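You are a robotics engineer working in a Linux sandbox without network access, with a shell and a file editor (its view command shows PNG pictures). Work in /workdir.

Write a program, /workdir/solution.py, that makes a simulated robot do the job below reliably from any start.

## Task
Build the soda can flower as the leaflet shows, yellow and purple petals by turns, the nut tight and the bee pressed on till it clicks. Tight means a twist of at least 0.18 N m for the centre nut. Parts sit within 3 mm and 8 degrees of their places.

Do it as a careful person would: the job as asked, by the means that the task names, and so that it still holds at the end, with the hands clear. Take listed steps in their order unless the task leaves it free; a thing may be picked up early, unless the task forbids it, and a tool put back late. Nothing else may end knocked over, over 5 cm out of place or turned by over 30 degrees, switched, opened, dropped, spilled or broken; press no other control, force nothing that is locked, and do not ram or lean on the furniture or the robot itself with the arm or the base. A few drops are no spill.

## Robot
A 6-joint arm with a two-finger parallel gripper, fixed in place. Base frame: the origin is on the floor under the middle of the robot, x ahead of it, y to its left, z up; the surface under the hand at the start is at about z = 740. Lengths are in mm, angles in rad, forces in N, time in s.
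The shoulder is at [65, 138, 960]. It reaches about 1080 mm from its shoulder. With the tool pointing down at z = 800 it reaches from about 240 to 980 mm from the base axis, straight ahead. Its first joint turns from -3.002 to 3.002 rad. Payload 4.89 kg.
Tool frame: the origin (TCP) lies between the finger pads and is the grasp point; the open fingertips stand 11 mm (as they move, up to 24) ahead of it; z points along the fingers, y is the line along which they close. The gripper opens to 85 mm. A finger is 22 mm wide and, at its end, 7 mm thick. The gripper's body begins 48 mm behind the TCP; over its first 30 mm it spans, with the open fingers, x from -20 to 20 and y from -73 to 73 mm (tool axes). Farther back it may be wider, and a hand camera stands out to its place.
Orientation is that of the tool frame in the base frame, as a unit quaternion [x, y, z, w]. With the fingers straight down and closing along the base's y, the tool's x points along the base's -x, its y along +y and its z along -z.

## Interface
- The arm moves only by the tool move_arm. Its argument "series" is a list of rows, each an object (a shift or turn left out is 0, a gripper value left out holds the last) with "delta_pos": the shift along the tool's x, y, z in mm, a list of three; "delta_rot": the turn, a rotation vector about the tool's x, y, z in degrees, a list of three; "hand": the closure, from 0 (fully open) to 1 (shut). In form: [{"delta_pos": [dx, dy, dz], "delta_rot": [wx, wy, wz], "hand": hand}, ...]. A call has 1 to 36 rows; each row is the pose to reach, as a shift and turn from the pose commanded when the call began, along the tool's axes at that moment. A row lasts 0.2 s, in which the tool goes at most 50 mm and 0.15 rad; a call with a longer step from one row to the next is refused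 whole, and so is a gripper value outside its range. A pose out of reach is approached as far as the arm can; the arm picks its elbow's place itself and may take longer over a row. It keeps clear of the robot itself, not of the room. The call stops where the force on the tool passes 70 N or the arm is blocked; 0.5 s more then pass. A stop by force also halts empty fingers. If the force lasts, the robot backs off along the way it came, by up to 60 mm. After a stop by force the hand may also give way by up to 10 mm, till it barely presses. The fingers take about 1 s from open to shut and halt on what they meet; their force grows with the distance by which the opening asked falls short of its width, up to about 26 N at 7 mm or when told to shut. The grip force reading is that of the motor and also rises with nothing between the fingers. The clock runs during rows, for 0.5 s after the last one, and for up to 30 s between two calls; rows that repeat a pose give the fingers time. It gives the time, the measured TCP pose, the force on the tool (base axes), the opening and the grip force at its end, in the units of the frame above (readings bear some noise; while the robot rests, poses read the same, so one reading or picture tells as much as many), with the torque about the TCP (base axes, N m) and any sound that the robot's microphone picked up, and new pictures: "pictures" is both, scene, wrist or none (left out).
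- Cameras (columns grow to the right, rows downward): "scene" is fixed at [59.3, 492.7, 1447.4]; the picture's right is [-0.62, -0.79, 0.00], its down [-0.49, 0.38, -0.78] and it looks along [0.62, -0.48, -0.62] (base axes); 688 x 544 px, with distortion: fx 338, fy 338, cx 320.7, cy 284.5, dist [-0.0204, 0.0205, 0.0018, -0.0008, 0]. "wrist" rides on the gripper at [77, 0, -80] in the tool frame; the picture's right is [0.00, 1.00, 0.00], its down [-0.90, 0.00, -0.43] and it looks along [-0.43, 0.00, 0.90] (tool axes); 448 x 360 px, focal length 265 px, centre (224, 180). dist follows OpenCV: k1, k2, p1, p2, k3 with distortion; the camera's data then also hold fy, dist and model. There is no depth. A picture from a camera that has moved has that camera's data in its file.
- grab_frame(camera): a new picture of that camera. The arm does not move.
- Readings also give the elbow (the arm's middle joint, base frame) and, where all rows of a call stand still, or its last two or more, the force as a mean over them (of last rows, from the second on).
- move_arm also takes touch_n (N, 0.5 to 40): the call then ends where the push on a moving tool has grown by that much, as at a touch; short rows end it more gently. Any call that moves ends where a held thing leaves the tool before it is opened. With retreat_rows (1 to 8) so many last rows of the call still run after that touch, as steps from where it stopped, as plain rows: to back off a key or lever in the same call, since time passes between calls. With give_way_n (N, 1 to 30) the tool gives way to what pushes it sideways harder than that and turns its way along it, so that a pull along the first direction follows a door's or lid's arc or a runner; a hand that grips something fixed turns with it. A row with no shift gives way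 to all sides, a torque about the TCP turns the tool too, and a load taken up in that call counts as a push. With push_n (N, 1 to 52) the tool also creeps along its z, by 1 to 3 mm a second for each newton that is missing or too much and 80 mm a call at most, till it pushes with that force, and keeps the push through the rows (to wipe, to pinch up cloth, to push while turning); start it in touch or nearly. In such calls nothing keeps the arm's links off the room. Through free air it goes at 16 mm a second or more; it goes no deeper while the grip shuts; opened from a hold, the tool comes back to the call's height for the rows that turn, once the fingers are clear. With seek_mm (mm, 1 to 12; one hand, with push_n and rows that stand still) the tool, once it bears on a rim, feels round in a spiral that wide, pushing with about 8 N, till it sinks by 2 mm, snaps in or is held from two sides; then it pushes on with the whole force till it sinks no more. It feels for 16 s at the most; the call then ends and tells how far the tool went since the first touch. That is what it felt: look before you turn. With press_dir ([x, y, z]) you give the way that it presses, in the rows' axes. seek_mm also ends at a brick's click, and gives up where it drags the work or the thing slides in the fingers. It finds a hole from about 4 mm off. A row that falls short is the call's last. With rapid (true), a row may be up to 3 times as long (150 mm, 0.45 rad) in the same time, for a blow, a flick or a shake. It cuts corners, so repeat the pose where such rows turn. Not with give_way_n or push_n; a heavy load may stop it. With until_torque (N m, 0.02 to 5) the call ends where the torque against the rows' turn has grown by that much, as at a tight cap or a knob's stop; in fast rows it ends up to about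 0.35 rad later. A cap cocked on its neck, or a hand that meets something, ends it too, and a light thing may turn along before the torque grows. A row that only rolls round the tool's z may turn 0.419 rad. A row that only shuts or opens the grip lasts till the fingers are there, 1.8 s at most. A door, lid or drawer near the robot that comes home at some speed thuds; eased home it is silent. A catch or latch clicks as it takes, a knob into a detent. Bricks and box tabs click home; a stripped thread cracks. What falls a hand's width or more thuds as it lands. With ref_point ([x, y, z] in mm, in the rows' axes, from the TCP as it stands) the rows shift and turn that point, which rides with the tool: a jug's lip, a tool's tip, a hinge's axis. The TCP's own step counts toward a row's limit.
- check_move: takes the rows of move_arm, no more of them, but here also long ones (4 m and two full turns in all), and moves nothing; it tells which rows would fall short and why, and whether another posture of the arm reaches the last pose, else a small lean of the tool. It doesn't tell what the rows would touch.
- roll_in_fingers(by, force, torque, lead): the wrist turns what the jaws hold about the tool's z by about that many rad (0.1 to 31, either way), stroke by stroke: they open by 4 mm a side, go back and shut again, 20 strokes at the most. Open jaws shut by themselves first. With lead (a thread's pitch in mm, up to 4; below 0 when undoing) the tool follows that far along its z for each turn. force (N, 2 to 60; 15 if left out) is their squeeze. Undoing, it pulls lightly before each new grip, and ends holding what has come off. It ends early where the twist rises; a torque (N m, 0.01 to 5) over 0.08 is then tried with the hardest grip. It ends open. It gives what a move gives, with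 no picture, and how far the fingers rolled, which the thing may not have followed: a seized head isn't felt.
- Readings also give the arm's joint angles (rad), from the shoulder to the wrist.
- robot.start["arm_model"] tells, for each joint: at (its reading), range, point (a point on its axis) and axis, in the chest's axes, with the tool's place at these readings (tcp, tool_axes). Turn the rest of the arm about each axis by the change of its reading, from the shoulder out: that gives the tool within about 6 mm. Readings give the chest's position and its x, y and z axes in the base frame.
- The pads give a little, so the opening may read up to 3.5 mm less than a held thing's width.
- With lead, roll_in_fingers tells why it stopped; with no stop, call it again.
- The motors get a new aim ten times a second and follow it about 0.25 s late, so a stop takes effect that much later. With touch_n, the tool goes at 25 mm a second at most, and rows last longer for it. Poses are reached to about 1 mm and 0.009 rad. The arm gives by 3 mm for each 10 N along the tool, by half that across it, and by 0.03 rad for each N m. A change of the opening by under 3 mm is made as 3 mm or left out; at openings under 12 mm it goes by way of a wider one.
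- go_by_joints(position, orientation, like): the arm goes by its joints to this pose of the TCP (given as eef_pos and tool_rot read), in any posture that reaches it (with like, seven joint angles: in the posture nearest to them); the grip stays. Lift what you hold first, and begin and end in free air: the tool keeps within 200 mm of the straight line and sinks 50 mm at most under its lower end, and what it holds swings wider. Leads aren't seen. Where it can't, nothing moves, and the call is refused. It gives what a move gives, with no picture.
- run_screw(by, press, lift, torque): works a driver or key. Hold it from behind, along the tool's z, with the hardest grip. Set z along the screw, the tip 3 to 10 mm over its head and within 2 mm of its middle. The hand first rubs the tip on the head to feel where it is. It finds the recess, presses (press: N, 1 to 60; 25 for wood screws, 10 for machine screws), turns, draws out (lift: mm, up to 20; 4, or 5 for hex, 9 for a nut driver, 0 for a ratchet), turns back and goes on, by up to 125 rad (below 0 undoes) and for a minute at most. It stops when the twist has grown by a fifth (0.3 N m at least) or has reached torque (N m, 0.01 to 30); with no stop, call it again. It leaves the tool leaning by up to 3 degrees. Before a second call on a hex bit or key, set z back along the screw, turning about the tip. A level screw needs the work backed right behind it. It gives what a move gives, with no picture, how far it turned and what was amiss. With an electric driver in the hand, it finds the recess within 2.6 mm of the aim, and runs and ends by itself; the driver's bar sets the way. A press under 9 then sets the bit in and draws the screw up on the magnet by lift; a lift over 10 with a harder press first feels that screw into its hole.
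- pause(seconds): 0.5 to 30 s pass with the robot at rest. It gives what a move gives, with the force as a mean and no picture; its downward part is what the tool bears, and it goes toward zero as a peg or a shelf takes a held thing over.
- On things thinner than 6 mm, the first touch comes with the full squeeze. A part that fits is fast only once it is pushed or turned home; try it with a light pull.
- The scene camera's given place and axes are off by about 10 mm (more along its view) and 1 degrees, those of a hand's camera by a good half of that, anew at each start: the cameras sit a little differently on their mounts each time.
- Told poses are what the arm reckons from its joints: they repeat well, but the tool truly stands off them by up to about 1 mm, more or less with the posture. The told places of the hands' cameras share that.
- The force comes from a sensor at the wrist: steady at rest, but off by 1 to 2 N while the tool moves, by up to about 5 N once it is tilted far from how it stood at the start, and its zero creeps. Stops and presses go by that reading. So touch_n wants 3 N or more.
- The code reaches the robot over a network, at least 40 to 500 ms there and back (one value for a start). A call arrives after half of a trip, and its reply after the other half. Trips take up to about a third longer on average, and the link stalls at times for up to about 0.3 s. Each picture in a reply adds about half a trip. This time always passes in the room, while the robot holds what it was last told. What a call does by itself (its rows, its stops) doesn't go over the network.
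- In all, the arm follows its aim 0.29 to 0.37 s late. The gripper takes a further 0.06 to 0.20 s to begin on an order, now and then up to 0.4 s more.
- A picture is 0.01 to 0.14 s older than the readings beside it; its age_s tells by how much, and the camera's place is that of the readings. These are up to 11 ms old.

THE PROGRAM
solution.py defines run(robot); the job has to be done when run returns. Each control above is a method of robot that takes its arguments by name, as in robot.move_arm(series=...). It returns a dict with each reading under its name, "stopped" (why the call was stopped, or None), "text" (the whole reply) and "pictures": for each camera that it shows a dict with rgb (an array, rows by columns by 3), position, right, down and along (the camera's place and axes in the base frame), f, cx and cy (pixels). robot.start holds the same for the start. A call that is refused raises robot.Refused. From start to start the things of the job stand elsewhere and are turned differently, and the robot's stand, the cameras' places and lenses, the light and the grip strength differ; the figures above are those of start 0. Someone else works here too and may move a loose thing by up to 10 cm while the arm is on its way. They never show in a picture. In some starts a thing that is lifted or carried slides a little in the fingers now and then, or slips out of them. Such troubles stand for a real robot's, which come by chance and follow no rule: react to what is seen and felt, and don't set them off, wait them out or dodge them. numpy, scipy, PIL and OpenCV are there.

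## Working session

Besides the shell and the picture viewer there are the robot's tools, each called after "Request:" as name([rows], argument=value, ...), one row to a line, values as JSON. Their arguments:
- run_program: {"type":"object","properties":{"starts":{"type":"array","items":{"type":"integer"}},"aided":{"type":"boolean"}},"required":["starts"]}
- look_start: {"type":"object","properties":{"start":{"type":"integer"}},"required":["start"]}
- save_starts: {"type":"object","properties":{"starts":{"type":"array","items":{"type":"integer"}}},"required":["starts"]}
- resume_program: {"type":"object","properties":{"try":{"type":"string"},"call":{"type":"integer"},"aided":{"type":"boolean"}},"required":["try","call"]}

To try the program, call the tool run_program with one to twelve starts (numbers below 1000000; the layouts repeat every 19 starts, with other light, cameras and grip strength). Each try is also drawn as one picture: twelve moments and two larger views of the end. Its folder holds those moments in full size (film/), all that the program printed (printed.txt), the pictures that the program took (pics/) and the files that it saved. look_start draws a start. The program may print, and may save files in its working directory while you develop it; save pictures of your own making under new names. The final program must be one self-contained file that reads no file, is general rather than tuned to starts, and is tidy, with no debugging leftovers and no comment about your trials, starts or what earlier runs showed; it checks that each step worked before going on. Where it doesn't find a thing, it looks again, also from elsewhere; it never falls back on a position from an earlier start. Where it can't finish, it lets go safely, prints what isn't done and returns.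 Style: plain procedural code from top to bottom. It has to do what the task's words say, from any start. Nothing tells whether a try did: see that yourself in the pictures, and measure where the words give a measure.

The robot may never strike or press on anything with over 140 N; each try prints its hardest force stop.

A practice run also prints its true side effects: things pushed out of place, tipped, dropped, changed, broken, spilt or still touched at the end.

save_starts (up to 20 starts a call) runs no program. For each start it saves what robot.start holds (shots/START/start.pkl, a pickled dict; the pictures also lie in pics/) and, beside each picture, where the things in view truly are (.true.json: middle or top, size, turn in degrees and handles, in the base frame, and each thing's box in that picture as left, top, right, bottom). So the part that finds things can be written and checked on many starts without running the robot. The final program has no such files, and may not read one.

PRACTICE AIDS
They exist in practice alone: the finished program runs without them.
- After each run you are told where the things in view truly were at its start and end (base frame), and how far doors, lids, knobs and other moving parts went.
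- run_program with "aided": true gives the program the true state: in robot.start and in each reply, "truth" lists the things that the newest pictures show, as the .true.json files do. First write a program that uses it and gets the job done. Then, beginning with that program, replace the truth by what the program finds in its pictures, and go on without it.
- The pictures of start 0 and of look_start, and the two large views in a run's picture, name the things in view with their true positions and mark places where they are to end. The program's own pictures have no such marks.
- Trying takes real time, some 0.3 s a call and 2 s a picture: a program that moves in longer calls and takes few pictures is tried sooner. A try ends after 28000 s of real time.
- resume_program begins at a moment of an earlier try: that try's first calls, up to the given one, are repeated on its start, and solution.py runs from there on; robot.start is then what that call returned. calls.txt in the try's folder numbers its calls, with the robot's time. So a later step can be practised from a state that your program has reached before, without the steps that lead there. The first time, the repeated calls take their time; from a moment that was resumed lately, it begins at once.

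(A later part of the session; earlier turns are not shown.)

```bash
cd /workdir && cat src/10_head.py src/20_motion.py src/30_vision.py
```

```text
"""Builds the soda can flower with one arm and its wrist camera.

Lengths are in mm, angles in degrees unless a name says otherwise. A pose is a
pair (position, rotation matrix) in the base frame.
"""
from types import SimpleNamespace

import cv2
import numpy as np
from scipy.optimize import least_squares
from scipy.spatial import cKDTree
from scipy.spatial.distance import cdist
from scipy.spatial.transform import Rotation

# ---------------------------------------------------------------- geometry

UP = np.array([0.0, 0.0, 1.0])
TOOL_DOWN = np.diag([-1.0, 1.0, -1.0])
CAMERA_AT = np.array([77.0, 0.0, -80.0])
CAMERA_AXES = np.array([[0.0, 1.0, 0.0], [-0.9028, 0.0, -0.43], [-0.43, 0.0, 0.9028]]).T

state = SimpleNamespace()


class Stuck(Exception):
    """The job cannot go on."""


def unit(v):
    return v / (np.linalg.norm(v, axis=-1, keepdims=True) + 1e-12)


def wrap(angle, period=360.0):
    return (angle + period / 2) % period - period / 2


def turn(vector):
    """Rotation matrix of a rotation vector in degrees."""
    return Rotation.from_rotvec(np.radians(vector)).as_matrix()


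def heading(v):
    return np.degrees(np.arctan2(v[1], v[0]))


def spoke(angle):
    """Level unit vectors at these headings."""
    a = np.radians(angle)
    return np.stack([np.cos(a), np.sin(a), 0.0 * a], -1)


def angle_between(a, b):
    return np.degrees(np.arccos(np.clip(unit(a) @ unit(b), -1, 1)))


def level(point, z):
    return np.array([point[0], point[1], z], float)


def apart(a, b):
    return np.hypot(a[0] - b[0], a[1] - b[1])


def attitude(yaw, pitch=0.0, roll=0.0):
    return turn([0, 0, yaw]) @ turn([0, pitch, 0]) @ turn([roll, 0, 0])


def compose(outer, inner):
    return outer[0] + outer[1] @ inner[0], outer[1] @ inner[1]


def inverse(pose):
    return -pose[1].T @ pose[0], pose[1].T


def shifted(pose, shift):
    return pose[0] + shift, pose[1]


def backed(pose, distance):
    """The tool pose drawn back along its fingers."""
    return shifted(pose, -distance * pose[1][:, 2])


def swing(a, b):
    """The angle between two orientations."""
    return np.degrees(np.arccos(np.clip((np.trace(a.T @ b) - 1) / 2, -1, 1)))


def downward(yaw=0.0, pitch=0.0):
    """Tool pointing down; its camera looks along the heading yaw, raised by pitch."""
    return attitude(yaw, -pitch) @ TOOL_DOWN


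def fingertip(gap):
    """How far the fingertips stand ahead of the TCP at this opening."""
    return np.interp(gap, [0, 14, 26, 43, 60, 85], [24.0, 24.1, 23.7, 22.2, 19.0, 11.0])


# ---------------------------------------------------------------- arm

def arm_posture(p, R):
    """First and last joint angle, spare reach, and points along the wrist and forearm."""
    centre = p - 242 * R[:, 2]
    out = centre - state.shoulder
    first = heading(out) - np.degrees(np.arcsin(min(1.0, 133.5 / np.hypot(out[0], out[1]))))
    side = spoke(first + 90)
    inward = unit(np.cross(side, R[:, 2]))
    last = np.degrees(np.arctan2(np.cross(inward, R[:, 0]) @ R[:, 2], inward @ R[:, 0]))
    knuckle = centre + 100 * inward
    forearm_end = knuckle - 133.5 * side
    span = np.linalg.norm(forearm_end - state.shoulder)
    links = np.array([centre, knuckle, knuckle - 70 * side, forearm_end])
    return first, last, min(812 - span, span - 190), links


def lean_and_yaw(p, R):
    """Splits an orientation into a lean from the vertical and a yaw that the last joint can follow."""
    axis = np.cross(-UP, R[:, 2])
    lean = unit(axis) * angle_between(-UP, R[:, 2])
    yaw = heading((turn(-lean) @ R @ TOOL_DOWN)[:, 0])
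    first, last, _, _ = arm_posture(p, R)
    return lean, first - last + wrap(yaw - first + last)


def poses_between(start, end, step=45.0):
    (p0, R0), (p1, R1) = start, end
    lean0, yaw0 = lean_and_yaw(p0, R0)
    lean1, yaw1 = lean_and_yaw(p1, R1)
    sweep = np.linalg.norm(lean1 - lean0) + abs(yaw1 - yaw0)
    count = int(max(1, np.ceil(np.linalg.norm(p1 - p0) / step), np.ceil(sweep / 7.8)))
    return [(p0 + s * (p1 - p0), turn(lean0 + s * (lean1 - lean0)) @ downward(yaw0 + s * (yaw1 - yaw0)))
            for s in np.arange(1, count + 1) / count]


def tool_pose():
    return np.array(state.reply["eef_pos"], float), Rotation.from_quat(state.reply["tool_rot"]).as_matrix()


def finger_gap():
    return state.reply["finger_gap"]


def take_reply(reply, aim=None):
    """Keeps the reply and follows the commanded pose, which the rows are counted from."""
    state.reply = reply
    p, R = tool_pose()
    if aim is None or reply["stopped"] or np.linalg.norm(p - aim[0]) > 2.5:
        state.aim = (p, R)
    else:
        drift = Rotation.from_matrix(R @ aim[1].T).as_rotvec(degrees=True)
        state.aim = (aim[0] + 0.3 * (p - aim[0]), turn(0.3 * drift) @ aim[1])
    return reply


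def run_poses(poses, gap=None, look=False, **options):
    """Drives through the poses; tells whether the arm got to the end."""
    for begin in range(0, len(poses), 36):
        p0, R0 = state.aim
        part = poses[begin:begin + 36]
        rows = [{"delta_pos": (R0.T @ (p - p0)).tolist(),
                 "delta_rot": Rotation.from_matrix(R0.T @ R).as_rotvec(degrees=True).tolist()} for p, R in part]
        if gap is not None:
            for row in rows:
                row["hand"] = float(np.clip(1 - gap / 85, 0, 1))
        pictures = "wrist" if look and begin + 36 >= len(poses) else "none"
        reply = take_reply(state.robot.move_arm(series=rows, pictures=pictures, **options), part[-1])
        if reply["stopped"] or np.linalg.norm(tool_pose()[0] - part[-1][0]) > 8:
            return False
    return True


def move(pose, step=45.0, **options):
    """Straight move of the TCP."""
    poses = poses_between(state.aim, pose, step)
    return run_poses(poses + poses[-1:], **options)


def feel(pose, step=4.5):
    """Slow straight move that ends at a touch; tells whether it met nothing."""
    return run_poses(poses_between(state.aim, pose, step), touch_n=4)


def set_gap(gap, look=False):
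    run_poses([state.aim], gap=gap, look=look)
    return finger_gap()


# ---------------------------------------------------------------- pictures

# Colours as (log red/green, log blue/green, log green), each relative to the table top.
PALETTE = {
    "table": [(0.0, 0.0, 0.1), (0.0, -0.01, -0.35), (0.01, -0.01, -0.8)],
    "white": [(0.11, 0.11, 0.3)],
    "grey": [(0.125, 0.08, -0.15), (0.12, 0.08, -0.5)],
    "wood": [(0.25, -0.17, 0.15), (0.17, -0.06, 0.25), (0.31, -0.33, -0.3), (0.2, -0.42, -0.45)],
    "yellow": [(0.2, -1.2, -0.1), (0.13, -0.62, 0.25)],
    "green": [(-0.62, -0.46, -0.2), (-0.4, -0.25, -0.9), (-0.3, -0.27, 0.0)],
    "purple": [(0.45, 0.65, -0.85), (0.3, 0.42, 0.0)],
    "brown": [(0.35, 0.0, -0.85), (0.25, 0.05, -0.7), (0.26, -0.05, -1.2)],
    "clay": [(0.62, -0.3, -0.2)],
    "black": [(0.12, 0.08, -1.55)],
}
FLAGS = {name: 1 << index for index, name in enumerate([*PALETTE, "dark", "hidden"])}
HIDDEN = FLAGS["hidden"]


def log_colours(rgb):
    red, green, blue = cv2.split(np.log(rgb.astype(np.float32) + 12))
    return cv2.merge([red - green, blue - green, green])


def table_tint(pictures):
    """The commonest greenish tint in the pictures."""
    tints = np.concatenate([log_colours(rgb[:220:4, ::4]).reshape(-1, 3)[:, :2] for rgb in pictures])
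    tint = np.median(tints[(tints[:, 0] < 0) & (tints[:, 1] < 0.05)], 0)
    return np.median(tints[np.linalg.norm(tints - tint, axis=1) < 0.06], 0)


def colour_labels(rgb):
    """Flags each pixel with its nearest colour, and as dark where it is darker than all round it."""
    colours = log_colours(cv2.GaussianBlur(rgb, (0, 0), 0.6))
    colours[..., :2] -= state.tint
    table = np.hypot(colours[..., 0], colours[..., 1]) < 0.06
    colours[..., 2] -= np.percentile(colours[table, 2], 60) if table.sum() > 500 else np.log(170)
    scale = np.float32([1.0, 0.6, 0.25])
    samples = np.float32([sample for name in PALETTE for sample in PALETTE[name]]) * scale
    owner = np.uint16([FLAGS[name] for name in PALETTE for _ in PALETTE[name]])
    nearness = (colours * scale).reshape(-1, 3) @ samples.T - (samples ** 2).sum(1) / 2
    light = cv2.GaussianBlur(rgb.max(2), (0, 0), 0.6)
    dark = light < 0.68 * cv2.morphologyEx(light, cv2.MORPH_CLOSE, disc(13))
    return owner[nearness.argmax(1)].reshape(rgb.shape[:2]) | np.uint16(FLAGS["dark"]) * dark


def take_view(reply):
    """The wrist picture of a reply, with its colour labels and the pose of tool and camera."""
    picture = reply["pictures"]["wrist"]
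    told = np.column_stack([picture["right"], picture["down"], picture["along"]])
    view = SimpleNamespace(p=np.array(reply["eef_pos"], float), R=Rotation.from_matrix(told @ CAMERA_AXES.T).as_matrix(),
                           gap=reply["finger_gap"], f=picture["f"], middle=np.array([picture["cx"], picture["cy"]]),
                           smooth=cv2.GaussianBlur(picture["rgb"].astype(np.float32), (0, 0), 0.7),
                           labels=colour_labels(picture["rgb"]))
    place_camera(view, state.mount)
    half, tip = view.gap / 2, fingertip(view.gap)
    for side in (-1, 1):
        corners = [(x, side * y, z) for x in (-12, 12) for y, z in
                   [(half - 0.7, tip + 1), (half + 8.5, tip + 1), (half + 20, tip - 50), (half - 0.7, tip - 50)]]
        pixels = np.round(project(view, view.p + np.array(corners) @ view.R.T)).astype(np.int32)
        cv2.fillConvexPoly(view.labels, cv2.convexHull(pixels), HIDDEN)
    view.labels[[0, -1]] = view.labels[:, [0, -1]] = HIDDEN
    return view


def place_camera(view, mount):
    """Sets the view's camera by the mount's error: a shift and a turn in the camera's own axes."""
    axes = view.R @ CAMERA_AXES
    view.eye = view.p + view.R @ CAMERA_AT + axes @ mount[:3]
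    view.axes = axes @ turn(mount[3:])


def project(view, points):
    local = (points - view.eye) @ view.axes
    return view.middle + view.f * local[..., :2] / np.maximum(local[..., 2:], 1.0)


def on_level(view, pixels, z):
    """Where the lines of sight through these pixels meet the height z."""
    rays = np.insert((pixels - view.middle) / view.f, 2, 1.0, axis=-1) @ view.axes.T
    return view.eye + rays * (z - view.eye[2]) / np.minimum(rays[..., 2:], -0.05)


def labels_at(view, points):
    pixels = (project(view, points) + 0.5).astype(np.int32)
    rows, columns = view.labels.shape
    return view.labels[pixels[..., 1].clip(0, rows - 1), pixels[..., 0].clip(0, columns - 1)]


def among(labels, names):
    return labels & sum(FLAGS[name] for name in names.split()) > 0


def disc(radius):
    return cv2.getStructuringElement(cv2.MORPH_ELLIPSE, (2 * radius + 1, 2 * radius + 1))


def blobs(view, names, z, least, most):
    """Middles of the patches of these colours that cover so many square mm at the height z."""
    mask = cv2.morphologyEx(among(view.labels, names).astype(np.uint8), cv2.MORPH_OPEN, np.ones((2, 2), np.uint8))
    found = []
    for contour in cv2.findContours(mask, cv2.RETR_LIST, cv2.CHAIN_APPROX_SIMPLE)[0]:
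        if len(contour) > 2 and cv2.contourArea(contour, oriented=True) < 0:
            rim = on_level(view, cv2.convexHull(contour)[:, 0].astype(float), z)
            moments = cv2.moments(rim[:, :2].astype(np.float32))
            if least < moments["m00"] < most:
                found.append([moments["m10"] / moments["m00"], moments["m01"] / moments["m00"], z])
    return found


# ---------------------------------------------------------------- fitting shapes to pictures

def colour_match(marks, positions, rotations, views):
    """For each pose, how well every group of marked points shows its colours: 0 to 1."""
    score = np.ones(len(positions))
    for points, names in marks:
        world = points @ rotations.transpose(0, 2, 1) + positions[:, None]
        labels = np.concatenate([labels_at(view, world) for view in views], 1)
        seen = np.maximum((labels != HIDDEN).sum(1), 0.5 * len(points))
        score *= 0.03 + 0.97 * among(labels, names).sum(1) / seen
    return score ** (1 / len(marks))


def pose_match(marks, pose, views):
    return colour_match(marks, pose[0][None], pose[1][None], views)[0]


def search_pose(marks, guesses, views, spread, frame=np.eye(3), tries=160):
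    """Random search round the best guess; spread holds three shifts and three turns in the frame's axes."""
    positions, rotations = np.array([g[0] for g in guesses]), np.array([g[1] for g in guesses])
    best = colour_match(marks, positions, rotations, views).argmax()
    p, R = positions[best], rotations[best]
    random = np.random.default_rng(0)
    for share in (1.0, 0.7, 0.45, 0.3, 0.18):
        steps = random.normal(size=(tries, 6)) * spread * share
        steps[0] = 0
        steps = (steps.reshape(-1, 3) @ frame.T).reshape(-1, 6)
        scores = colour_match(marks, p + steps[:, :3], turn(steps[:, 3:]) @ R, views)
        step = steps[scores >= max(np.sort(scores)[-8], scores.max() - 0.04)].mean(0)
        p, R = p + step[:3], turn(step[3:]) @ R
    return pose_match(marks, (p, R), views), (p, R)


def edges_near(view, points, tangents, reach):
    """The strongest edge within reach pixels across each point: its pixel, normal and weight."""
    pixels = project(view, points)
    normals = unit(project(view, points + 0.1 * tangents) - pixels)[:, ::-1] * [-1, 1]
    steps = np.arange(-reach - 1, reach + 1.01, 0.25)
    grid = (pixels[:, None] + normals[:, None] * steps[:, None]).astype(np.float32)
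    profile = cv2.remap(view.smooth, grid[..., 0], grid[..., 1], cv2.INTER_CUBIC)
    slope, steps = np.linalg.norm(profile[:, 8:] - profile[:, :-8], axis=2), steps[4:-4]
    peak = (slope * np.exp(-(steps / reach) ** 2 / 2)).argmax(1)
    strength = slope[np.arange(len(peak)), peak]
    crest = (abs(steps - steps[peak][:, None]) <= 1) * np.maximum(slope - 0.6 * strength[:, None], 0) + 1e-9
    offset = (crest * steps).sum(1) / crest.sum(1)
    weight = np.clip((strength - 8) / 35, 0, 1) * (abs(steps[peak]) < reach)
    return pixels + normals * offset[:, None], normals, weight


def visible_outline(outline, pose, view):
    """Points and tangents of the outline, in the base frame, that the fingers leave in view."""
    p, R = pose
    points, tangents = outline(R.T @ (view.eye - p))
    points, tangents = points @ R.T + p, tangents @ R.T
    seen = labels_at(view, points) != HIDDEN
    return points[seen], tangents[seen]


def fit_pose(outline, guess, views, spread, frame=np.eye(3), reaches=(4, 3, 2, 1.5)):
    """Fits the outline to the edges in the views; gives the share of it that lies on an edge, and the pose."""
    prior = np.kron(np.eye(2), frame) * spread
    x, pose, share = np.zeros(6), guess, 0.0
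    for reach in reaches:
        rows, errors, weights = [], [], []
        for view in views:
            points, tangents = visible_outline(outline, pose, view)
            if len(points):
                pixels, normals, weight = edges_near(view, points, tangents, reach)
                here = project(view, points)
                pull = np.stack([((project(view, points + 0.01 * e) - here) * normals).sum(1) * 100 for e in np.eye(3)], 1)
                rows.append(np.hstack([pull, np.radians(np.cross(points - pose[0], pull))]) @ prior)
                errors.append(((pixels - here) * normals).sum(1))
                weights.append(weight)
        if sum(map(len, rows)) < 12:
            return 0.0, guess
        rows, weights = np.vstack(rows), np.concatenate(weights)
        targets = np.concatenate(errors) + rows @ x
        for scale in (reach / 2, reach / 3, reach / 4, reach / 4):
            trust = weights / (1 + ((targets - rows @ x) / scale) ** 2)
            x = np.linalg.solve(rows.T * trust @ rows + np.eye(6), rows.T @ (trust * targets))
        step = prior @ x
        pose = guess[0] + step[:3], turn(step[3:]) @ guess[1]
        share = np.mean((abs(targets - rows @ x) < 0.9) & (weights > 0.15))
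    return share, pose
```

```bash
cd /workdir && cat src/40_parts.py src/50_survey.py
```

```text
# ---------------------------------------------------------------- shapes of the parts
# A ring part's origin is the middle of its underside. A petal's origin is the foot of its
# knob, with z up the knob and x towards the blade.

TABLE_Z, STEM_TOP, HUB_THICK, SLOT_RADIUS = 740.0, 934.0, 14.0, 44.0
KNOB_RADIUS, KNOB_HEIGHT = 6.45, 16.7
BLADE_X = [7, 14, 22, 30, 38, 46, 54, 60, 65, 68]
BLADE_HALF = [4.63, 7.97, 11.56, 14.43, 15.95, 15.56, 13.01, 9.31, 5.0, 1.91]
BLADE_Z = [2.92, 5.35, 8.06, 10.6, 12.67, 14.22, 15.17, 15.52, 15.7, 15.41]


def ring(radius, z, count=12, first=0.0):
    return radius * spoke(first + np.arange(count) * 360 / count) + z * UP


def arms(radii, z, count):
    return np.vstack([ring(radius, z, count) for radius in radii])


def arc(radius, z, angles):
    return radius * spoke(angles) + z * UP, spoke(angles + 90)


def circle(radius, z, count=28):
    return arc(radius, z, np.arange(count) * 360 / count)


def flanks(radius, heights, eye):
    """The two sides of an upright cylinder as the eye sees them."""
    aside = np.degrees(np.arccos(min(1.0, radius / np.hypot(eye[0], eye[1]))))
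    points = np.array([radius * spoke(heading(eye) + s * aside) + z * UP for s in (-1, 1) for z in heights])
    return points, np.tile(UP, (len(points), 1))


def joined(*curves):
    return np.vstack([c[0] for c in curves]), np.vstack([c[1] for c in curves])


def blade(xs, across, margin=0.0):
    """Points on a petal's blade; across runs from -1 to 1."""
    return np.array([[x, a * (np.interp(x, BLADE_X, BLADE_HALF) + margin), np.interp(x, BLADE_X, BLADE_Z)]
                     for x in xs for a in across])


def knob_outline(eye):
    far_top = arc(KNOB_RADIUS - 0.2, KNOB_HEIGHT - 0.2, heading(-eye) + np.linspace(-70, 70, 11))
    near_foot = arc(KNOB_RADIUS, 0.0, heading(eye) + np.linspace(-60, 60, 7))
    return joined(far_top, near_foot, flanks(KNOB_RADIUS, np.linspace(3, 15, 7), eye))


def tab_outline(eye):
    """The tab's two outer edges and the lower end of the face that is turned to the eye."""
    corners = np.array([(x, y, 0.0) for x in (-4.55, 4.55) for y in (-2.1, 2.1)])
    corners = corners[np.argsort(np.cross(unit(eye), unit(eye - corners))[:, 2])]
    sides = [corner + z * UP for corner in corners[[0, -1]] for z in (-10, -8, -6, -4)]
    near = np.sign(eye[0]) * np.array([4.55, 0, 0]) if abs(eye[0]) > abs(eye[1]) else np.sign(eye[1]) * np.array([0, 2.1, 0])
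    along = unit(np.cross(UP, near))
    return np.array(sides + [near + s * along - 12 * UP for s in (-1, 0, 1)]), np.array([UP] * 8 + [along] * 3)


def blade_edges(xs):
    return blade(xs, (-1, 1)), unit(blade(xs + 2, (-1, 1)) - blade(xs - 2, (-1, 1)))


def petal_outline(eye):
    return joined(blade_edges(np.linspace(10, 64, 19)), knob_outline(eye))


def held_petal_outline(eye):
    """What shows of a petal between the fingers: the tab's end, the knob and the blade's point."""
    xs, side = np.linspace(54, 66, 5), np.sign(eye[0])
    tab_end = np.array([(4.55 * side, y, -12.0) for y in (-1, -0.5, 0, 0.5, 1)]), np.tile(spoke(90), (5, 1))
    points, tangents = knob_outline(eye)
    return joined(tab_end, (points[:18], tangents[:18]), blade_edges(xs))


def slot_outline(index):
    out, along = spoke(36 * index), spoke(36 * index + 90)
    points = [(SLOT_RADIUS + r) * out + s * 2.7 * along for r in (-3, -1, 1, 3) for s in (-1, 1)]
    points += [(SLOT_RADIUS + r) * out + s * along for r in (-5.2, 5.2) for s in (-0.8, 0.8)]
    return np.array(points) + (HUB_THICK - 1) * UP, np.array([out] * 8 + [along] * 4)


def hub_outline(eye, free=range(10)):
    sides = 9.0 + 18 * np.arange(20)
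    points, tangents = arc(53.8, HUB_THICK, sides)
    return joined((points - 4 * tangents, tangents), (points + 4 * tangents, tangents), *map(slot_outline, free))


def wing_points(grow, count):
    a = np.radians(np.arange(count) * 360 / count)
    return np.vstack([np.column_stack([-1.0 + grow * 7.0 * np.cos(a), side * (12.2 + grow * 10.8 * np.sin(a)),
                                       27.4 + 0 * a]) for side in (-1, 1)])


def bee_outline(eye):
    points = wing_points(1.0, 20)
    tangents = np.vstack([np.roll(wing, 1, 0) - np.roll(wing, -1, 0) for wing in np.split(points, 2)])
    return points, unit(tangents)


def stand_outline(eye):
    return joined(circle(66.0, 54.0, 48), circle(57.0, 53.0, 32))


def stem_outline(eye):
    top = STEM_TOP - TABLE_Z
    return joined(flanks(4.0, top - np.arange(3, 28, 2), eye), arc(3.2, top, heading(-eye) + np.linspace(-50, 50, 7)))


KNOB_MARKS = np.vstack([ring(3.5, z, 4) for z in (4, 9, 14)])
ANY_BUT = {name: " ".join(other for other in PALETTE if other != name) for name in PALETTE}


def petal_marks(colour):
    return [(KNOB_MARKS, "brown black"),
            (blade((14, 20, 27, 34, 41, 48, 54), (-0.7, -0.25, 0.25, 0.7)), colour + " white"),
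            (blade((16, 24, 32, 40, 48, 56, 63), (-1, 1), 3.5), ANY_BUT[colour].replace("white", ""))]


# marks: groups of points with the colours they show. seeds: colours, height and area of the patch
# that gives a part away. period: the turn after which it looks the same. width, opening, tips: how
# it is gripped. bulk: spheres (x, y, z, radius) that cover it.
SHAPES = {
    "spacer": SimpleNamespace(
        marks=[(ring(7, 16), "wood yellow"), (ring(1.2, 15, 4), "dark"), (ring(19, 8), "table")],
        outline=lambda eye: joined(circle(8.5, 16), circle(4.4, 15, 16)), seeds=[("wood yellow", 9, 120, 700)],
        period=0, height=16, width=16.5, opening=34, tips=5, bulk=[(0, 0, 8, 11)]),
    "leaves": SimpleNamespace(
        marks=[(np.array([(s * x, y, 7) for s in (-1, 1) for x in (30, 40, 50) for y in (-6, 0, 6)]), "green white"),
               (ring(7.2, 12), "green"), (ring(1.2, 11, 4), "dark"),
               (np.array([(x, s * y, 7) for s in (-1, 1) for x, y in ((-45, 21), (-18, 16), (0, 19), (18, 16), (45, 21))]), "table")],
        outline=lambda eye: joined(circle(9, 12), circle(4.4, 11, 16)), seeds=[("green white", 8, 1500, 4200)],
        period=180, height=12, width=17.9, opening=34, tips=4, bulk=[(x, 0, 6, 14) for x in range(-56, 57, 16)]),
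    "calyx": SimpleNamespace(
        marks=[(arms((17, 23, 29), 9, 5), "green white"), (ring(7.2, 16), "green"), (ring(1.2, 15, 4), "dark"),
               (np.vstack([ring(30, 9, 5, 36), ring(48, 9, 10)]), "table")],
        outline=lambda eye: joined(circle(9, 16), circle(4.4, 15, 16)), seeds=[("green white", 9, 1500, 4800)],
        period=72, height=16, width=17.7, opening=30, tips=9, bulk=[(*point, 13) for point in arms((10, 28), 6, 5)]),
    "hub": SimpleNamespace(
        marks=[(np.vstack([ring(28, 14), ring(46, 14, 10, 18)]), "wood yellow white"),
               (arms((42, 44, 46), 13.5, 10), "dark"), (ring(66, 7, 16), ANY_BUT["wood"])],
        outline=hub_outline, seeds=[("wood white", 12, 7500, 13000)],
        period=36, height=26, width=26, opening=42, tips=16, bulk=[(*point, 7) for point in arms((24, 37, 48), 7, 20)] + [(0, 0, 13, 14)]),
    "dome": SimpleNamespace(
        marks=[(arms((9, 17), 14, 8), "white grey"), (ring(1.2, 13.6, 4), "dark"), (ring(35, 8, 16), "table")],
        outline=lambda eye: joined(circle(4.4, 13.6), circle(21.5, 16)), seeds=[("white grey", 12, 1100, 3200)],
        period=0, height=16, width=52, opening=68, tips=6, bulk=[(*point, 13) for point in ring(15, 8, 6)]),
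    "nut": SimpleNamespace(
        marks=[(ring(10, 14), "brown"), (ring(1.2, 13.5, 4), "dark"), (ring(23, 8, 16), "table")],
        outline=lambda eye: joined(circle(13.7, 14, 36), circle(4.2, 14, 16)), seeds=[("brown black", 9, 450, 1300)],
        period=0, height=14, width=27.5, opening=44, tips=3.5, bulk=[(0, 0, 7, 15)]),
    "bee": SimpleNamespace(
        marks=[(wing_points(0.55, 8), "white"), (ring(1.8, 21, 5) + [11.6, 0, 0], "dark"),
               (ring(1.8, 21, 5) + [-9.5, 0, 0], "yellow wood"), (ring(34, 20, 16), "table")],
        outline=bee_outline, seeds=[("white yellow", 26, 120, 1300)],
        period=360, height=29, width=47.6, opening=66, tips=12, bulk=[(0, y, 22, 12) for y in (-13, 0, 13)] + [(0, 0, 8, 10)]),
    "stand": SimpleNamespace(
        marks=[(ring(61.5, 54, 24), "clay"), (arms((25, 45), 52, 8), "grey")],
        outline=stand_outline, seeds=[("clay", 50, 11000, 20000)], period=0,
        bulk=[(*point, 14) for z in (14, 40) for point in arms((25, 52), z, 20)] + [(0, 0, z, 5) for z in range(60, 191, 10)]),
}
for colour in ("yellow", "purple"):
    SHAPES[colour] = SimpleNamespace(
        marks=petal_marks(colour), outline=petal_outline, seeds=[(colour, 22, 250, 2200)], period=360, width=12.7, opening=21,
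        tips=6.5, bulk=[(0, 0, 9, 8), (0, 0, -6, 6)] + [(*point, 6) for point in blade(range(16, 68, 10), (-0.6, 0.6))])
# A petal on its side shows little more than knob and tab from above.
SHAPES["lying"] = SimpleNamespace(
    **{**vars(SHAPES["yellow"]), "seeds": [("wood", 15, 40, 330), ("brown", 15, 80, 400)], "outline": lambda eye: joined(knob_outline(eye), tab_outline(eye)),
       "marks": [(KNOB_MARKS, "brown black"), (np.array([(x, 0, z) for x in (-2.5, 2.5) for z in (-9, -6, -3)]), "wood"),
                 (np.array([(x, 0, z) for x in (-13, 13) for z in (-10, -4, 13, 19)] + [(0, 0, 26)]), "table"),
                 (np.array([(x, 0, z) for x in (-9, 9) for z in (-10, -6)] + [(0, 0, -17)]), ANY_BUT["wood"])]})


# ---------------------------------------------------------------- finding the parts

CELL = 6.0
GRID = np.stack(np.meshgrid(np.arange(180, 1230, CELL), np.arange(-860, 600, CELL), [TABLE_Z], indexing="ij"), -1)[:, :, 0]
NEEDED = {"stand": 1, "hub": 1, "spacer": 3, "leaves": 2, "calyx": 1, "dome": 1, "nut": 1, "bee": 1, "yellow": 5, "purple": 5}
PETALS = ("yellow", "purple")
FLAT = np.array([1.0, 1.0, 0.0, 0.0, 0.0, 1.0])


def cell_of(point):
    index = np.round((np.asarray(point)[:2] - GRID[0, 0, :2]) / CELL).astype(int)
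    return tuple(np.clip(index, 0, np.array(GRID.shape[:2]) - 1))


def morph(mask, operation, radius):
    return cv2.morphologyEx(mask.astype(np.uint8), operation, disc(round(radius / CELL))) > 0


def map_table(views):
    """Maps where the table is, where it is bare, and where wood, paper or something big stands on it."""
    labels = np.array([labels_at(view, GRID) for view in views])
    seen = np.maximum((labels != HIDDEN).sum(0), 1)
    bare = morph(among(labels, "table").sum(0) > 0.2 * seen, cv2.MORPH_OPEN, 6)
    _, patches, stats, _ = cv2.connectedComponentsWithStats(bare.astype(np.uint8))
    bare = patches == 1 + stats[1:, cv2.CC_STAT_AREA].argmax()
    corners = cv2.boxPoints(cv2.minAreaRect(cv2.findNonZero(bare.astype(np.uint8))))
    top = cv2.fillConvexPoly(np.zeros(bare.shape, np.uint8), np.round(corners).astype(np.int32), 1) > 0
    covered = top & ~morph(bare, cv2.MORPH_OPEN, 12)
    big = morph(morph(covered, cv2.MORPH_OPEN, 80), cv2.MORPH_DILATE, 36) & covered
    wood = sum(among(labels_at(view, GRID + 19 * UP), "wood") for view in views) > 0.55 * seen
    state.table = SimpleNamespace(top=top, bare=bare, big=big, wood=wood, white=among(labels, "white grey").sum(0) > 0.5 * seen)


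def views_of(point, views, count=4):
    """The nearest views that show the point and what is round it."""
    showing = [view for view in views if np.mean(labels_at(view, point + ring(25, 0, 6)) != HIDDEN) > 0.8]
    return sorted(showing, key=lambda view: np.linalg.norm(view.eye - point))[:count]


def seeds_for(kind, views):
    """Places on the table where patches of the part's colours lie."""
    near_table = morph(state.table.bare, cv2.MORPH_DILATE, 72) & ~state.table.big
    seeds = []
    for names, height, least, most in SHAPES[kind].seeds:
        points = np.array([point for view in views for point in blobs(view, names, TABLE_Z + height, least, most)
                           if near_table[cell_of(point)] and angle_between(view.eye - point, UP) < 50])
        while len(points):
            near = np.linalg.norm(points[:, None] - points, axis=2) < 8 + np.sqrt(least) / 6
            group = near[near.sum(1).argmax()]
            seeds.append(points[group].mean(0))
            points = points[~group]
    return seeds


def middle_of(kind, pose):
    """The point of a part that its patch of colour is centred on."""
    return pose[0] + pose[1] @ ([38, 0, 12] if kind in PETALS else [0, 0, 2] if kind == "lying" else [0, 0, 0])


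def search_part(kind, seed, views):
    """The best match for a part near the seed, from the colours alone."""
    shape = SHAPES[kind]
    if kind in PETALS:
        turns = [(attitude(yaw, pitch), z) for yaw in range(0, 360, 12) for pitch, z in ((3, 31), (4, 22), (22, 10), (42, -2))]
        spread = [2.5, 2.5, 2.5, 5, 5, 4]
    elif kind == "lying":
        turns = [(attitude(yaw, 0, 90), 14) for yaw in range(0, 360, 15)]
        spread = [2, 2, 0.5, 0, 0, 6]
    else:
        turns = [(attitude(yaw), 0) for yaw in np.arange(0, shape.period or 1, 3 if kind == "hub" else 12)]
        spread = [3, 3, 0, 0, 0, 5 if shape.period else 0]
    guesses = [(level(seed, TABLE_Z + z) + shift - middle_of(kind, (0, R)), R)
               for R, z in turns for shift in [0 * UP, *ring(4.5, 0, 6), *ring(9, 0, 10)]]
    return search_pose(shape.marks, guesses, views, spread)


def measure_part(kind, pose, views):
    """Fits a loose part to the views; gives how sure the fit is, and the pose."""
    shape = SHAPES[kind]
    if kind in PETALS:
        spread = [4, 4, 3, 5, 5, 6]
    else:
        spread = [4, 4, 0.3, 0.01, 0.01, 6 if kind in ("hub", "bee", "lying") else 0.01]
    share, pose = fit_pose(shape.outline, pose, views, spread, reaches=(3, 2, 1.5))
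    return pose_match(shape.marks, pose, views) ** 2 * (0.5 + 0.5 * share), pose


def find_parts(kind, views, least):
    """All parts of a kind that the views show, the surest first."""
    found = []
    for seed in seeds_for(kind, views):
        near = views_of(seed, views)
        score, pose = search_part(kind, seed, near) if near else (0, None)
        if score ** 2 > least:
            score, pose = measure_part(kind, pose, near)
            found.append(SimpleNamespace(kind=kind, score=score, pose=pose))
    parts = []
    for part in sorted(found, key=lambda part: -part.score):
        if part.score > least and all(apart(middle_of(kind, part.pose), middle_of(kind, other.pose)) > 18 for other in parts):
            parts.append(part)
    return parts


# ---------------------------------------------------------------- calibration

def calibrate(views, hub):
    """Finds how the camera really sits on the hand from the hub's slots, seen from all sides."""
    def hub_pose(x):
        return hub.pose[0] + [x[6], x[7], 0.0], turn([0, 0, x[8]]) @ hub.pose[1]

    points, tangents = hub_outline(UP)
    sightings = []
    for view in views:
        score, pose = search_part("hub", hub.pose[0], [view])
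        share, (p, R) = fit_pose(hub_outline, pose, [view], [5, 5, 15, 1, 1, 3], reaches=(2.5, 2, 1.5))
        if score > 0.6 and share > 0.6:
            R = R @ turn([0, 0, -36 * round(heading(hub.pose[1].T @ R[:, 0]) / 36)])
            pixels, normals, weight = edges_near(view, points @ R.T + p, tangents @ R.T, 1.5)
            sightings.append((view, pixels, normals, weight * (labels_at(view, points @ R.T + p) != HIDDEN)))

    def misfit(x):
        p, R = hub_pose(x)
        errors = [x[:6] / [8, 8, 12, 0.7, 0.7, 0.7]]
        for view, pixels, normals, weight in sightings:
            place_camera(view, x[:6])
            errors.append(((project(view, points @ R.T + p) - pixels) * normals).sum(1) * weight)
        return np.concatenate(errors)

    result = least_squares(misfit, np.r_[state.mount, 0, 0, 0], loss="soft_l1", f_scale=0.5)
    state.mount, hub.pose = result.x[:6], hub_pose(result.x)
    return len(sightings), np.median(abs(result.fun))
```

```bash
cd /workdir && cat src/60_plan.py src/80_run.py src/x_dev.py
```

```text
# ---------------------------------------------------------------- keeping clear

ROOMY = 10.0


def spheres_of(kind, pose):
    bulk = np.array(SHAPES[kind].bulk, float)
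    return np.column_stack([bulk[:, :3] @ pose[1].T + pose[0], bulk[:, 3]])


def footprint(spheres, margin):
    mask = np.zeros(GRID.shape[:2], np.uint8)
    for sphere in spheres:
        cv2.circle(mask, [int(index) for index in cell_of(sphere)[::-1]], round((sphere[3] + margin) / CELL), 1, -1)
    return mask > 0


def scenery(without=None, built=None):
    """Spheres round the stand, what is built on it and the loose parts."""
    things = [("stand", (state.stand, np.eye(3)))]
    things += [(kind, shifted(pose, state.stand)) for kind, pose in (state.built.values() if built is None else built)]
    things += [(part.kind, part.pose) for part in state.loose if part is not without]
    return np.vstack([spheres_of(kind, pose) for kind, pose in things])


def map_obstacles():
    """Fills racks, leaning leaflets, the wall and all unknown things with points."""
    table = state.table
    solid = table.top & ~table.bare
    rack = morph(solid & table.wood & ~table.big, cv2.MORPH_OPEN, 6)
    for part in state.loose:
        rack &= part.kind in PETALS or ~footprint(spheres_of(part.kind, part.pose), 8 if part.kind == "lying" else 14)
    other = solid & ~footprint(scenery(), 14) & ~morph(rack, cv2.MORPH_DILATE, 18)
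    near_clutter = morph(table.big & table.wood, cv2.MORPH_DILATE, 150) & ~morph(table.big, cv2.MORPH_DILATE, 18)
    slim = morph(other & near_clutter & morph(table.top, cv2.MORPH_ERODE, 48), cv2.MORPH_OPEN, 6)
    other = morph(other, cv2.MORPH_OPEN, 12) | morph(slim, cv2.MORPH_DILATE, 18)
    paper = other & table.big & (cv2.blur(table.white.astype(np.float32), (9, 9)) > 0.25)
    height = np.where(other, 910.0, np.where(rack, 758.0, 0.0))
    depth = np.zeros(paper.shape[1])
    for row in range(len(paper)):
        depth = (depth + CELL) * other[row]
        height[row] = np.where(paper[row], np.minimum(TABLE_Z + 1.8 * depth, 1020), height[row])
    wall = np.nonzero(table.bare.any(1))[0].max() + 2
    height[wall:wall + 1] = 1400
    tops = np.column_stack([GRID[height > 0][:, :2], height[height > 0]])
    rim = height - cv2.erode(height, np.ones((3, 3), np.uint8)) > 15
    sides = [GRID[rim & (height > z)] + (z - TABLE_Z) * UP for z in range(750, 1400, 10)]
    state.obstacles = cKDTree(np.vstack([tops, *sides, [(0, 0, 0)]]))


def hand_spheres(gap):
    """Spheres round the hand in the tool frame; the first twelve are the fingertips."""
    half, tip = gap / 2, fingertip(gap)
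    spheres = [(x, s * (half + 3.5), tip - z, 3.5) for s in (-1, 1) for x in (-7.5, 0, 7.5) for z in (3.5, 11)]
    for s in (-1, 1):
        spheres += [(x, s * (half + 7), tip - 22, 7) for x in (-5, 5)]
        spheres += [(0, s * (half + 12), tip - 38, 13), (0, s * max(half + 16, 38), -38, 18),
                    (0, s * (40 + 0.15 * gap), -62, 22), (0, s * 18, -68, 22)]
    return np.array(spheres + [(0, 0, z, 42) for z in (-112, -145, -180, -212)] + [(82, 0, -92, 27), (52, 0, -104, 20)])


def clearance(pose, gap, spheres, load=None):
    """Room in mm round hand, wrist and load at a tool pose; below zero where it collides or is out of reach."""
    p, R = pose
    _, last, spare, links = arm_posture(p, R)
    if spare < 0 or abs(last) > 172:
        return -1000.0
    body = hand_spheres(gap) if load is None else np.vstack([hand_spheres(gap), load])
    centres = np.vstack([p + body[:, :3] @ R.T, links])
    room = np.minimum(state.obstacles.query(centres, distance_upper_bound=120)[0], centres[:, 2] - TABLE_Z)
    room = np.minimum(room, (cdist(centres, spheres[:, :3]) - spheres[:, 3]).min(1)) - np.r_[body[:, 3], [60] * len(links)]
    room[:12] = np.where(room[:12] < 2, 4 * room[:12] + 4, room[:12] + 10)
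    return room.min()


def within_reach(pose, z, pull=0.0):
    """The pose lifted to the height z and drawn towards the robot until the arm reaches it."""
    inward = -unit(level(pose[0] - state.shoulder, 0))
    p = level(pose[0], max(z, pose[0][2])) + pull * inward
    for _ in range(25):
        if arm_posture(p, pose[1])[2] < 12:
            p = p + 12 * inward
    return p, pose[1]


def travel(goal, gap=None, look=False):
    """Goes to a tool pose by the first way that has room; tells whether the arm got there."""
    start, spheres = state.aim, scenery()
    width = max(finger_gap(), gap or 0)
    load = spheres_of(state.load.kind, state.load.held) if state.load else None
    wanted = min(18, clearance(start, width, spheres, load) - 1, clearance(goal, width, spheres, load) - 1)
    ways = [[]] + [[within_reach(start, z, pull), within_reach(goal, z, pull)]
                   for pull in (0, 60, 160) for z in (max(start[0][2], goal[0][2], 880), 1010, 1070)]
    best_room, best_poses = -np.inf, None
    for way in ways:
        corners = [start] + [via for via in way if min(np.linalg.norm(via[0] - end[0]) for end in (start, goal)) > 3] + [goal]
        legs = list(zip(corners, corners[1:]))
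        room = min(clearance(pose, width, spheres, load) for leg in legs for pose in poses_between(*leg, step=18))
        if room > best_room:
            best_room, best_poses = room, [pose for leg in legs for pose in poses_between(*leg) + [leg[1]]]
        if room >= wanted:
            break
    if best_room < min(wanted, 0) - 3:
        raise Stuck("the arm has no free way")
    return run_poses(best_poses, gap=gap, look=look)


def roomiest(options, room_of):
    """Of (penalty, choice) pairs the choice with the least penalty, counting lack of room as one too."""
    best_cost, best = np.inf, None
    for penalty, choice in sorted(options, key=lambda option: option[0]):
        if penalty >= best_cost:
            break
        room = room_of(choice)
        if room > 0 and penalty + 3 * max(0.0, ROOMY - room) < best_cost:
            best_cost, best = penalty + 3 * max(0.0, ROOMY - room), choice
    return best, best_cost


def viewpoint(target, towards_eye, distance, gap=85):
    """A free tool pose whose camera looks at the target from about this direction."""
    options = []
    for yaw in range(-180, 180, 20):
        for pitch in (-30, -18, -6, 6, 18):
            R = downward(yaw, pitch)
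            back = -R @ CAMERA_AXES[:, 2]
            for extra in (0, 50, 110):
                penalty = angle_between(back, towards_eye) + 0.15 * extra + 0.04 * swing(R, state.aim[1])
                options.append((penalty, (target + (distance + extra) * back - R @ CAMERA_AT, R)))
    spheres = scenery()
    return roomiest(options, lambda pose: clearance(pose, gap, spheres) - 10)[0]


# ---------------------------------------------------------------- the flower's plan

STACK = [("spacer", 52), ("leaves", 68), ("spacer", 80), ("leaves", 96), ("spacer", 108), ("calyx", 124), ("hub", 140)]
SEATS = {"dome": 153.5, "nut": 167.5, "bee": 184.0}


def slot_pose(index, hub):
    return compose(hub, (SLOT_RADIUS * spoke(36 * index) + HUB_THICK * UP, attitude(36 * index)))


def whole_flower():
    """All parts up to the petals at their places, relative to the stand."""
    stack = [(kind, (z * UP, attitude(state.axis))) for kind, z in STACK]
    return stack + [(PETALS[index % 2], slot_pose(index, stack[-1][1])) for index in range(10)]


def hub_pose():
    return shifted(state.built["hub"][1], state.stand)


def places_for(kind):
    """The poses on the flower that the part may take now, each with its name."""
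    if kind in PETALS:
        return [(index, slot_pose(index, hub_pose())) for index in range(PETALS.index(kind), 10, 2) if index not in state.built]
    yaw = heading(hub_pose()[1][:, 0]) if "hub" in state.built else state.axis
    period = 72 if kind == "bee" else SHAPES[kind].period or 12
    return [(kind, (level(state.stand, STEM_TOP + 5), attitude(yaw + offset))) for offset in range(0, 360, period)]


def grips_for(part):
    """Tool poses in the part's frame by which it can be taken, each with a penalty."""
    shape = SHAPES[part.kind]
    tip = fingertip(shape.width)
    if is_lying(part):
        up = np.array([0.0, np.sign(part.pose[1][2, 1]), 0.0])
        grips = []
        for lean in (25, 12, 0, 35):
            z = -np.cos(np.radians(lean)) * up - np.sin(np.radians(lean)) * UP
            wide = np.cos(np.radians(lean)) * UP - np.sin(np.radians(lean)) * up
            point = 7.5 * UP + np.interp(lean, [0, 25, 45], [-4.5, -1.5, 3]) * up + 11 * wide
            grips += [(abs(lean - 25) / 4, (point - tip * z, np.column_stack([s * wide, np.cross(z, s * wide), z]))) for s in (-1, 1)]
        return grips
    if part.kind in PETALS:
        yaws = [(side + offset, abs(offset) / 3 + side / 12) for side in (0, 180) for offset in (0, -12, 12, -24, 24)]
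    elif part.kind == "leaves":
        yaws = [(side + offset, abs(offset) / 3) for side in (0, 180) for offset in (0, -15, 15, -30, 30)]
    elif part.kind == "bee":
        yaws = [(0, 0), (180, 0)]
    else:
        yaws = [(yaw, 0) for yaw in range(0, 360, 12)]
    grips = []
    for pitch in (0, -10, 10, -20, 20):
        point = (shape.tips + max(0.0, 11 * np.sin(np.radians(abs(pitch))) - 1)) * UP
        for yaw, penalty in yaws:
            R = downward(yaw, pitch)
            grips.append((penalty + abs(pitch) * (1.0 if part.kind in PETALS else 2.5), (point - tip * R[:, 2], R)))
    return grips


def is_lying(part):
    return part.kind == "lying" or part.kind in PETALS and abs(part.pose[1][2, 1]) > 0.75


def grip_room(part, grip, spheres):
    tool = compose(part.pose, grip)
    return min(clearance(backed(tool, distance), SHAPES[part.kind].opening, spheres) for distance in (0, 15, 35, 60))


def place_room(kind, tool, spheres):
    gap = SHAPES[kind].opening if kind in PETALS else SHAPES[kind].width
    return min(clearance(shifted(tool, height * UP), gap, spheres) for height in (1, 30))


def choose_grip(part, places=None, built=None):
    """The best grip that has room on the table and, if places are given, at one of them; and its cost."""
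    spheres = scenery(part, built)

    def room_of(grip):
        room = grip_room(part, grip, spheres)
        if room > 0 and places and not any(place_room(part.kind, compose(pose, grip), spheres) > 0 for _, pose in places):
            return -1.0
        return room

    def awkwardness(grip):
        return abs(arm_posture(*compose(part.pose, grip))[1]) / 60

    return roomiest([(penalty + awkwardness(grip), grip) for penalty, grip in grips_for(part)], room_of)


def free_spot(part):
    """The nearest bare place on the table with plenty of room, well away from the flower."""
    bare = state.table.bare & ~footprint(scenery(part), 0)
    room = cv2.distanceTransform(np.pad(bare, 1).astype(np.uint8), cv2.DIST_L2, 5)[1:-1, 1:-1] * CELL
    reach = np.hypot(GRID[..., 0], GRID[..., 1])
    cost = np.linalg.norm(GRID - part.pose[0], axis=2) + 12 * np.maximum(0, 105 - room)
    cost += 12 * np.maximum(0, 290 - np.linalg.norm(GRID - state.stand, axis=2)) + 12 * np.maximum(0, abs(reach - 620) - 190)
    return GRID.reshape(-1, 3)[np.where(room > 45, cost, np.inf).argmin()]


# ---------------------------------------------------------------- the job

def next_step():
    """The name and kind of the first part that the leaflet still asks for."""
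    steps = [("hub" if kind == "hub" else kind + str(seat), kind) for kind, seat in STACK]
    steps += [(index, colour) for first, colour in enumerate(PETALS) for index in range(first, 10, 2)]
    steps += [(kind, kind) for kind in SEATS]
    return next((step for step in steps if step[0] not in state.built), None)


def clear_the_way():
    """Moves one part that the finished flower would overhang; tells whether there was one."""
    for part in state.loose:
        if part.kind in (*PETALS, *SEATS) and apart(part.pose[0], state.stand) < 230 and not getattr(part, "moved", False):
            if choose_grip(part, None, whole_flower())[1] > choose_grip(part)[1] + 14:
                spot = free_spot(part)
                pick_up(part)
                put_down(spot)
                part.moved = True
                return True
    return False


def do_step(name, kind):
    parts = [part for part in state.loose if part.kind == kind]
    if not parts:
        raise Setback("no " + kind + " is in sight")
    places = places_for(kind)
    part = min(parts, key=lambda part: choose_grip(part)[1] + 0.01 * apart(part.pose[0], state.stand))
    pick_up(part, places)
    if kind in PETALS:
        set_petal(part)
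    elif kind == "nut":
        screw_nut(part)
    elif kind == "bee":
        press_bee(part)
    else:
        stack_ring(part, name, SEATS["dome"] if kind == "dome" else STACK[len(state.built)][1])
        if kind == "hub":
            find_flower()


def recover():
    """Frees the hand and looks at everything afresh."""
    if state.load and finger_gap() > 8:
        rise()
        put_down(free_spot(state.load))
    state.load = None
    if state.axis is None:
        get_bearings()
    else:
        take_stock(look_round())
    find_flower()


def build():
    setbacks, lost = 0, True
    while next_step():
        try:
            if lost:
                recover()
                lost = False
            if state.built or not clear_the_way():
                do_step(*next_step())
        except Setback as setback:
            print("Setback:", setback)
            setbacks, lost = setbacks + 1, True
            if setbacks > 5:
                raise Stuck(setback)


def run(robot):
    state.robot, state.shoulder = robot, np.array(robot.start["chest position"]) + [60, 0, 0]
    state.mount, state.tint, state.axis, state.built, state.loose, state.load = np.zeros(6), None, None, {}, [], None
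    take_reply(robot.start)
    try:
        build()
        print("The flower is built.")
    except Stuck as trouble:
        print("Not done from the", next_step()[1], "on:", trouble)
    rise()


# ---- development wrapper
import pickle as _pk, time as _tm, os as _os, copy as _cp, traceback as _tb
_L = SimpleNamespace(n=0, fit=0, f=None, truth={})
def _log(*a):
    if _L.f is None: _L.f = open('log.txt', 'w')
    print(*a, file=_L.f, flush=True)
def _r(v, d=1): return '(' + ' '.join(('%.' + str(d) + 'f') % x for x in np.ravel(v)) + ')'
def _ypr(R): return Rotation.from_matrix(R).as_euler('ZYX', degrees=True)
def _ps(pose): return _r(pose[0]) + _r(_ypr(pose[1]))
class _Robot:
    def __init__(s, r): s.r = r; s.start = r.start; s.Refused = r.Refused
    def __getattr__(s, name):
        def call(**k):
            rep = getattr(s.r, name)(**k); _L.n += 1
            heard = [l for l in rep['text'].split('\n') if l.startswith('heard')]
            st = (rep['stopped'] or '')[:110]
            if st.startswith('the force on the tool changed'): st = 'TOUCH'
            R = Rotation.from_quat(rep['tool_rot']).as_matrix() @ TOOL_DOWN
            _log('    #%d %.0fs' % (_L.n, rep['time_s']), name[:4], 'T' if 'touch_n' in k else '', _r(rep['eef_pos']), _r(_ypr(R), 0), 'F', _r(rep['wrist_force']), 'g', rep['finger_gap'], 'PIC' if rep.get('pictures') else '', st, *heard)
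            if rep.get('pictures'):
                q = dict(rep); q['pictures'] = {'wrist': dict(rep['pictures']['wrist'])}
                q['pictures']['wrist']['rgb'] = cv2.imencode('.png', q['pictures']['wrist']['rgb'])[1]
                q['mount'], q['tint'] = state.mount, state.tint
                _pk.dump(q, open('r%03d.pkl' % _L.n, 'wb'))
            _L.last = rep
            return rep
        return call
def _wrap(name, before=None, after=None):
    f = globals()[name]
    def g(*a, **k):
        if before: before(*a, **k)
        out = f(*a, **k)
        if after: after(out, *a, **k)
        return out
    globals()[name] = g
def _tv(out, reply): out.n = _L.n if reply is _L.last else -1; out.truth = reply.get('truth', [])
_wrap('take_view', after=_tv)
def _near(views, p):
    T = [t for v in views for t in getattr(v, 'truth', [])]
    if not T: return ''
    t = min(T, key=lambda t: np.linalg.norm(np.array(t['centre']) - p))
    return 'truth %s %s yaw %s tilt %s' % (t['name'][:8], _r(t['centre']), t.get('yaw'), t.get('tilt')) if np.linalg.norm(np.array(t['centre']) - p) < 60 else ''
def _fp(out, outline, guess, views, *a, **k):
    if getattr(_L, 'quiet', 0): return
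    _L.last_fit = out
    _pk.dump([(v.n, project(v, visible_outline(outline, out[1], v)[0])) for v in views], open('f%03d_%d.pkl' % (_L.n, _L.fit), 'wb')); _L.fit += 1
    _log('   fit%d' % (_L.fit - 1), 'share %.2f' % out[0], _ps(out[1]), 'moved', _r(out[1][0] - guess[0]), _r(Rotation.from_matrix(out[1][1] @ guess[1].T).as_rotvec(degrees=True)))
_wrap('fit_pose', after=_fp)
def _q(d):
    def f(*a, **k): _L.quiet = getattr(_L, 'quiet', 0) + d
    return f
for _n in ('find_parts', 'calibrate'): _wrap(_n, _q(1), _q(-1))
_wrap('calibrate', after=lambda out, *a: _log('  calib', out, _r(state.mount, 2)))
_wrap('take_stock', after=lambda out, *a: _log('  stock', *['%s%s%.2f' % (p.kind[:3], _r(p.pose[0], 0), p.score) for p in state.loose]))
_wrap('recheck', after=lambda out, part, views: _log('  recheck %.2f' % part.score, _near(views, middle_of(part.kind, part.pose))))
_wrap('check_hold', lambda part, v: _log('  held before', _ps((part.held[0], TOOL_DOWN @ part.held[1]))), lambda out, part, v: _log('  held after ', _ps((part.held[0], TOOL_DOWN @ part.held[1]))))
_wrap('track_flower', after=lambda out, views: _log('  track', out, _r(state.stand), _near(views, level(state.stand, 890 if 'hub' in state.built else 837))))
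def _ck():
    _pk.dump({k: v for k, v in vars(state).items() if k not in ('robot', 'reply')}, open('ck%03d.pkl' % _L.n, 'wb'))
_wrap('do_step', lambda name, kind: (_log('STEP', name, kind, '#%d' % _L.n), _ck()))
_wrap('pick_up', lambda part, *a: _log(' pick', part.kind, _ps(part.pose)))
for _n in ('put_down', 'recover', 'find_flower', 'thread', 'set_petal', 'let_go'): _wrap(_n, lambda *a, _n=_n: _log(' ' + _n))
_print = print
def print(*a, **k):
    _print(*a, **k)
    if 'file' not in k: _log('PRINT', *a)
_run = run
def run(robot):
    try: _run(_Robot(robot))
    except Exception: _log(_tb.format_exc()); _print(_tb.format_exc()[-600:])
    _print('calls', _L.n, 'time', _L.last['time_s'])
```

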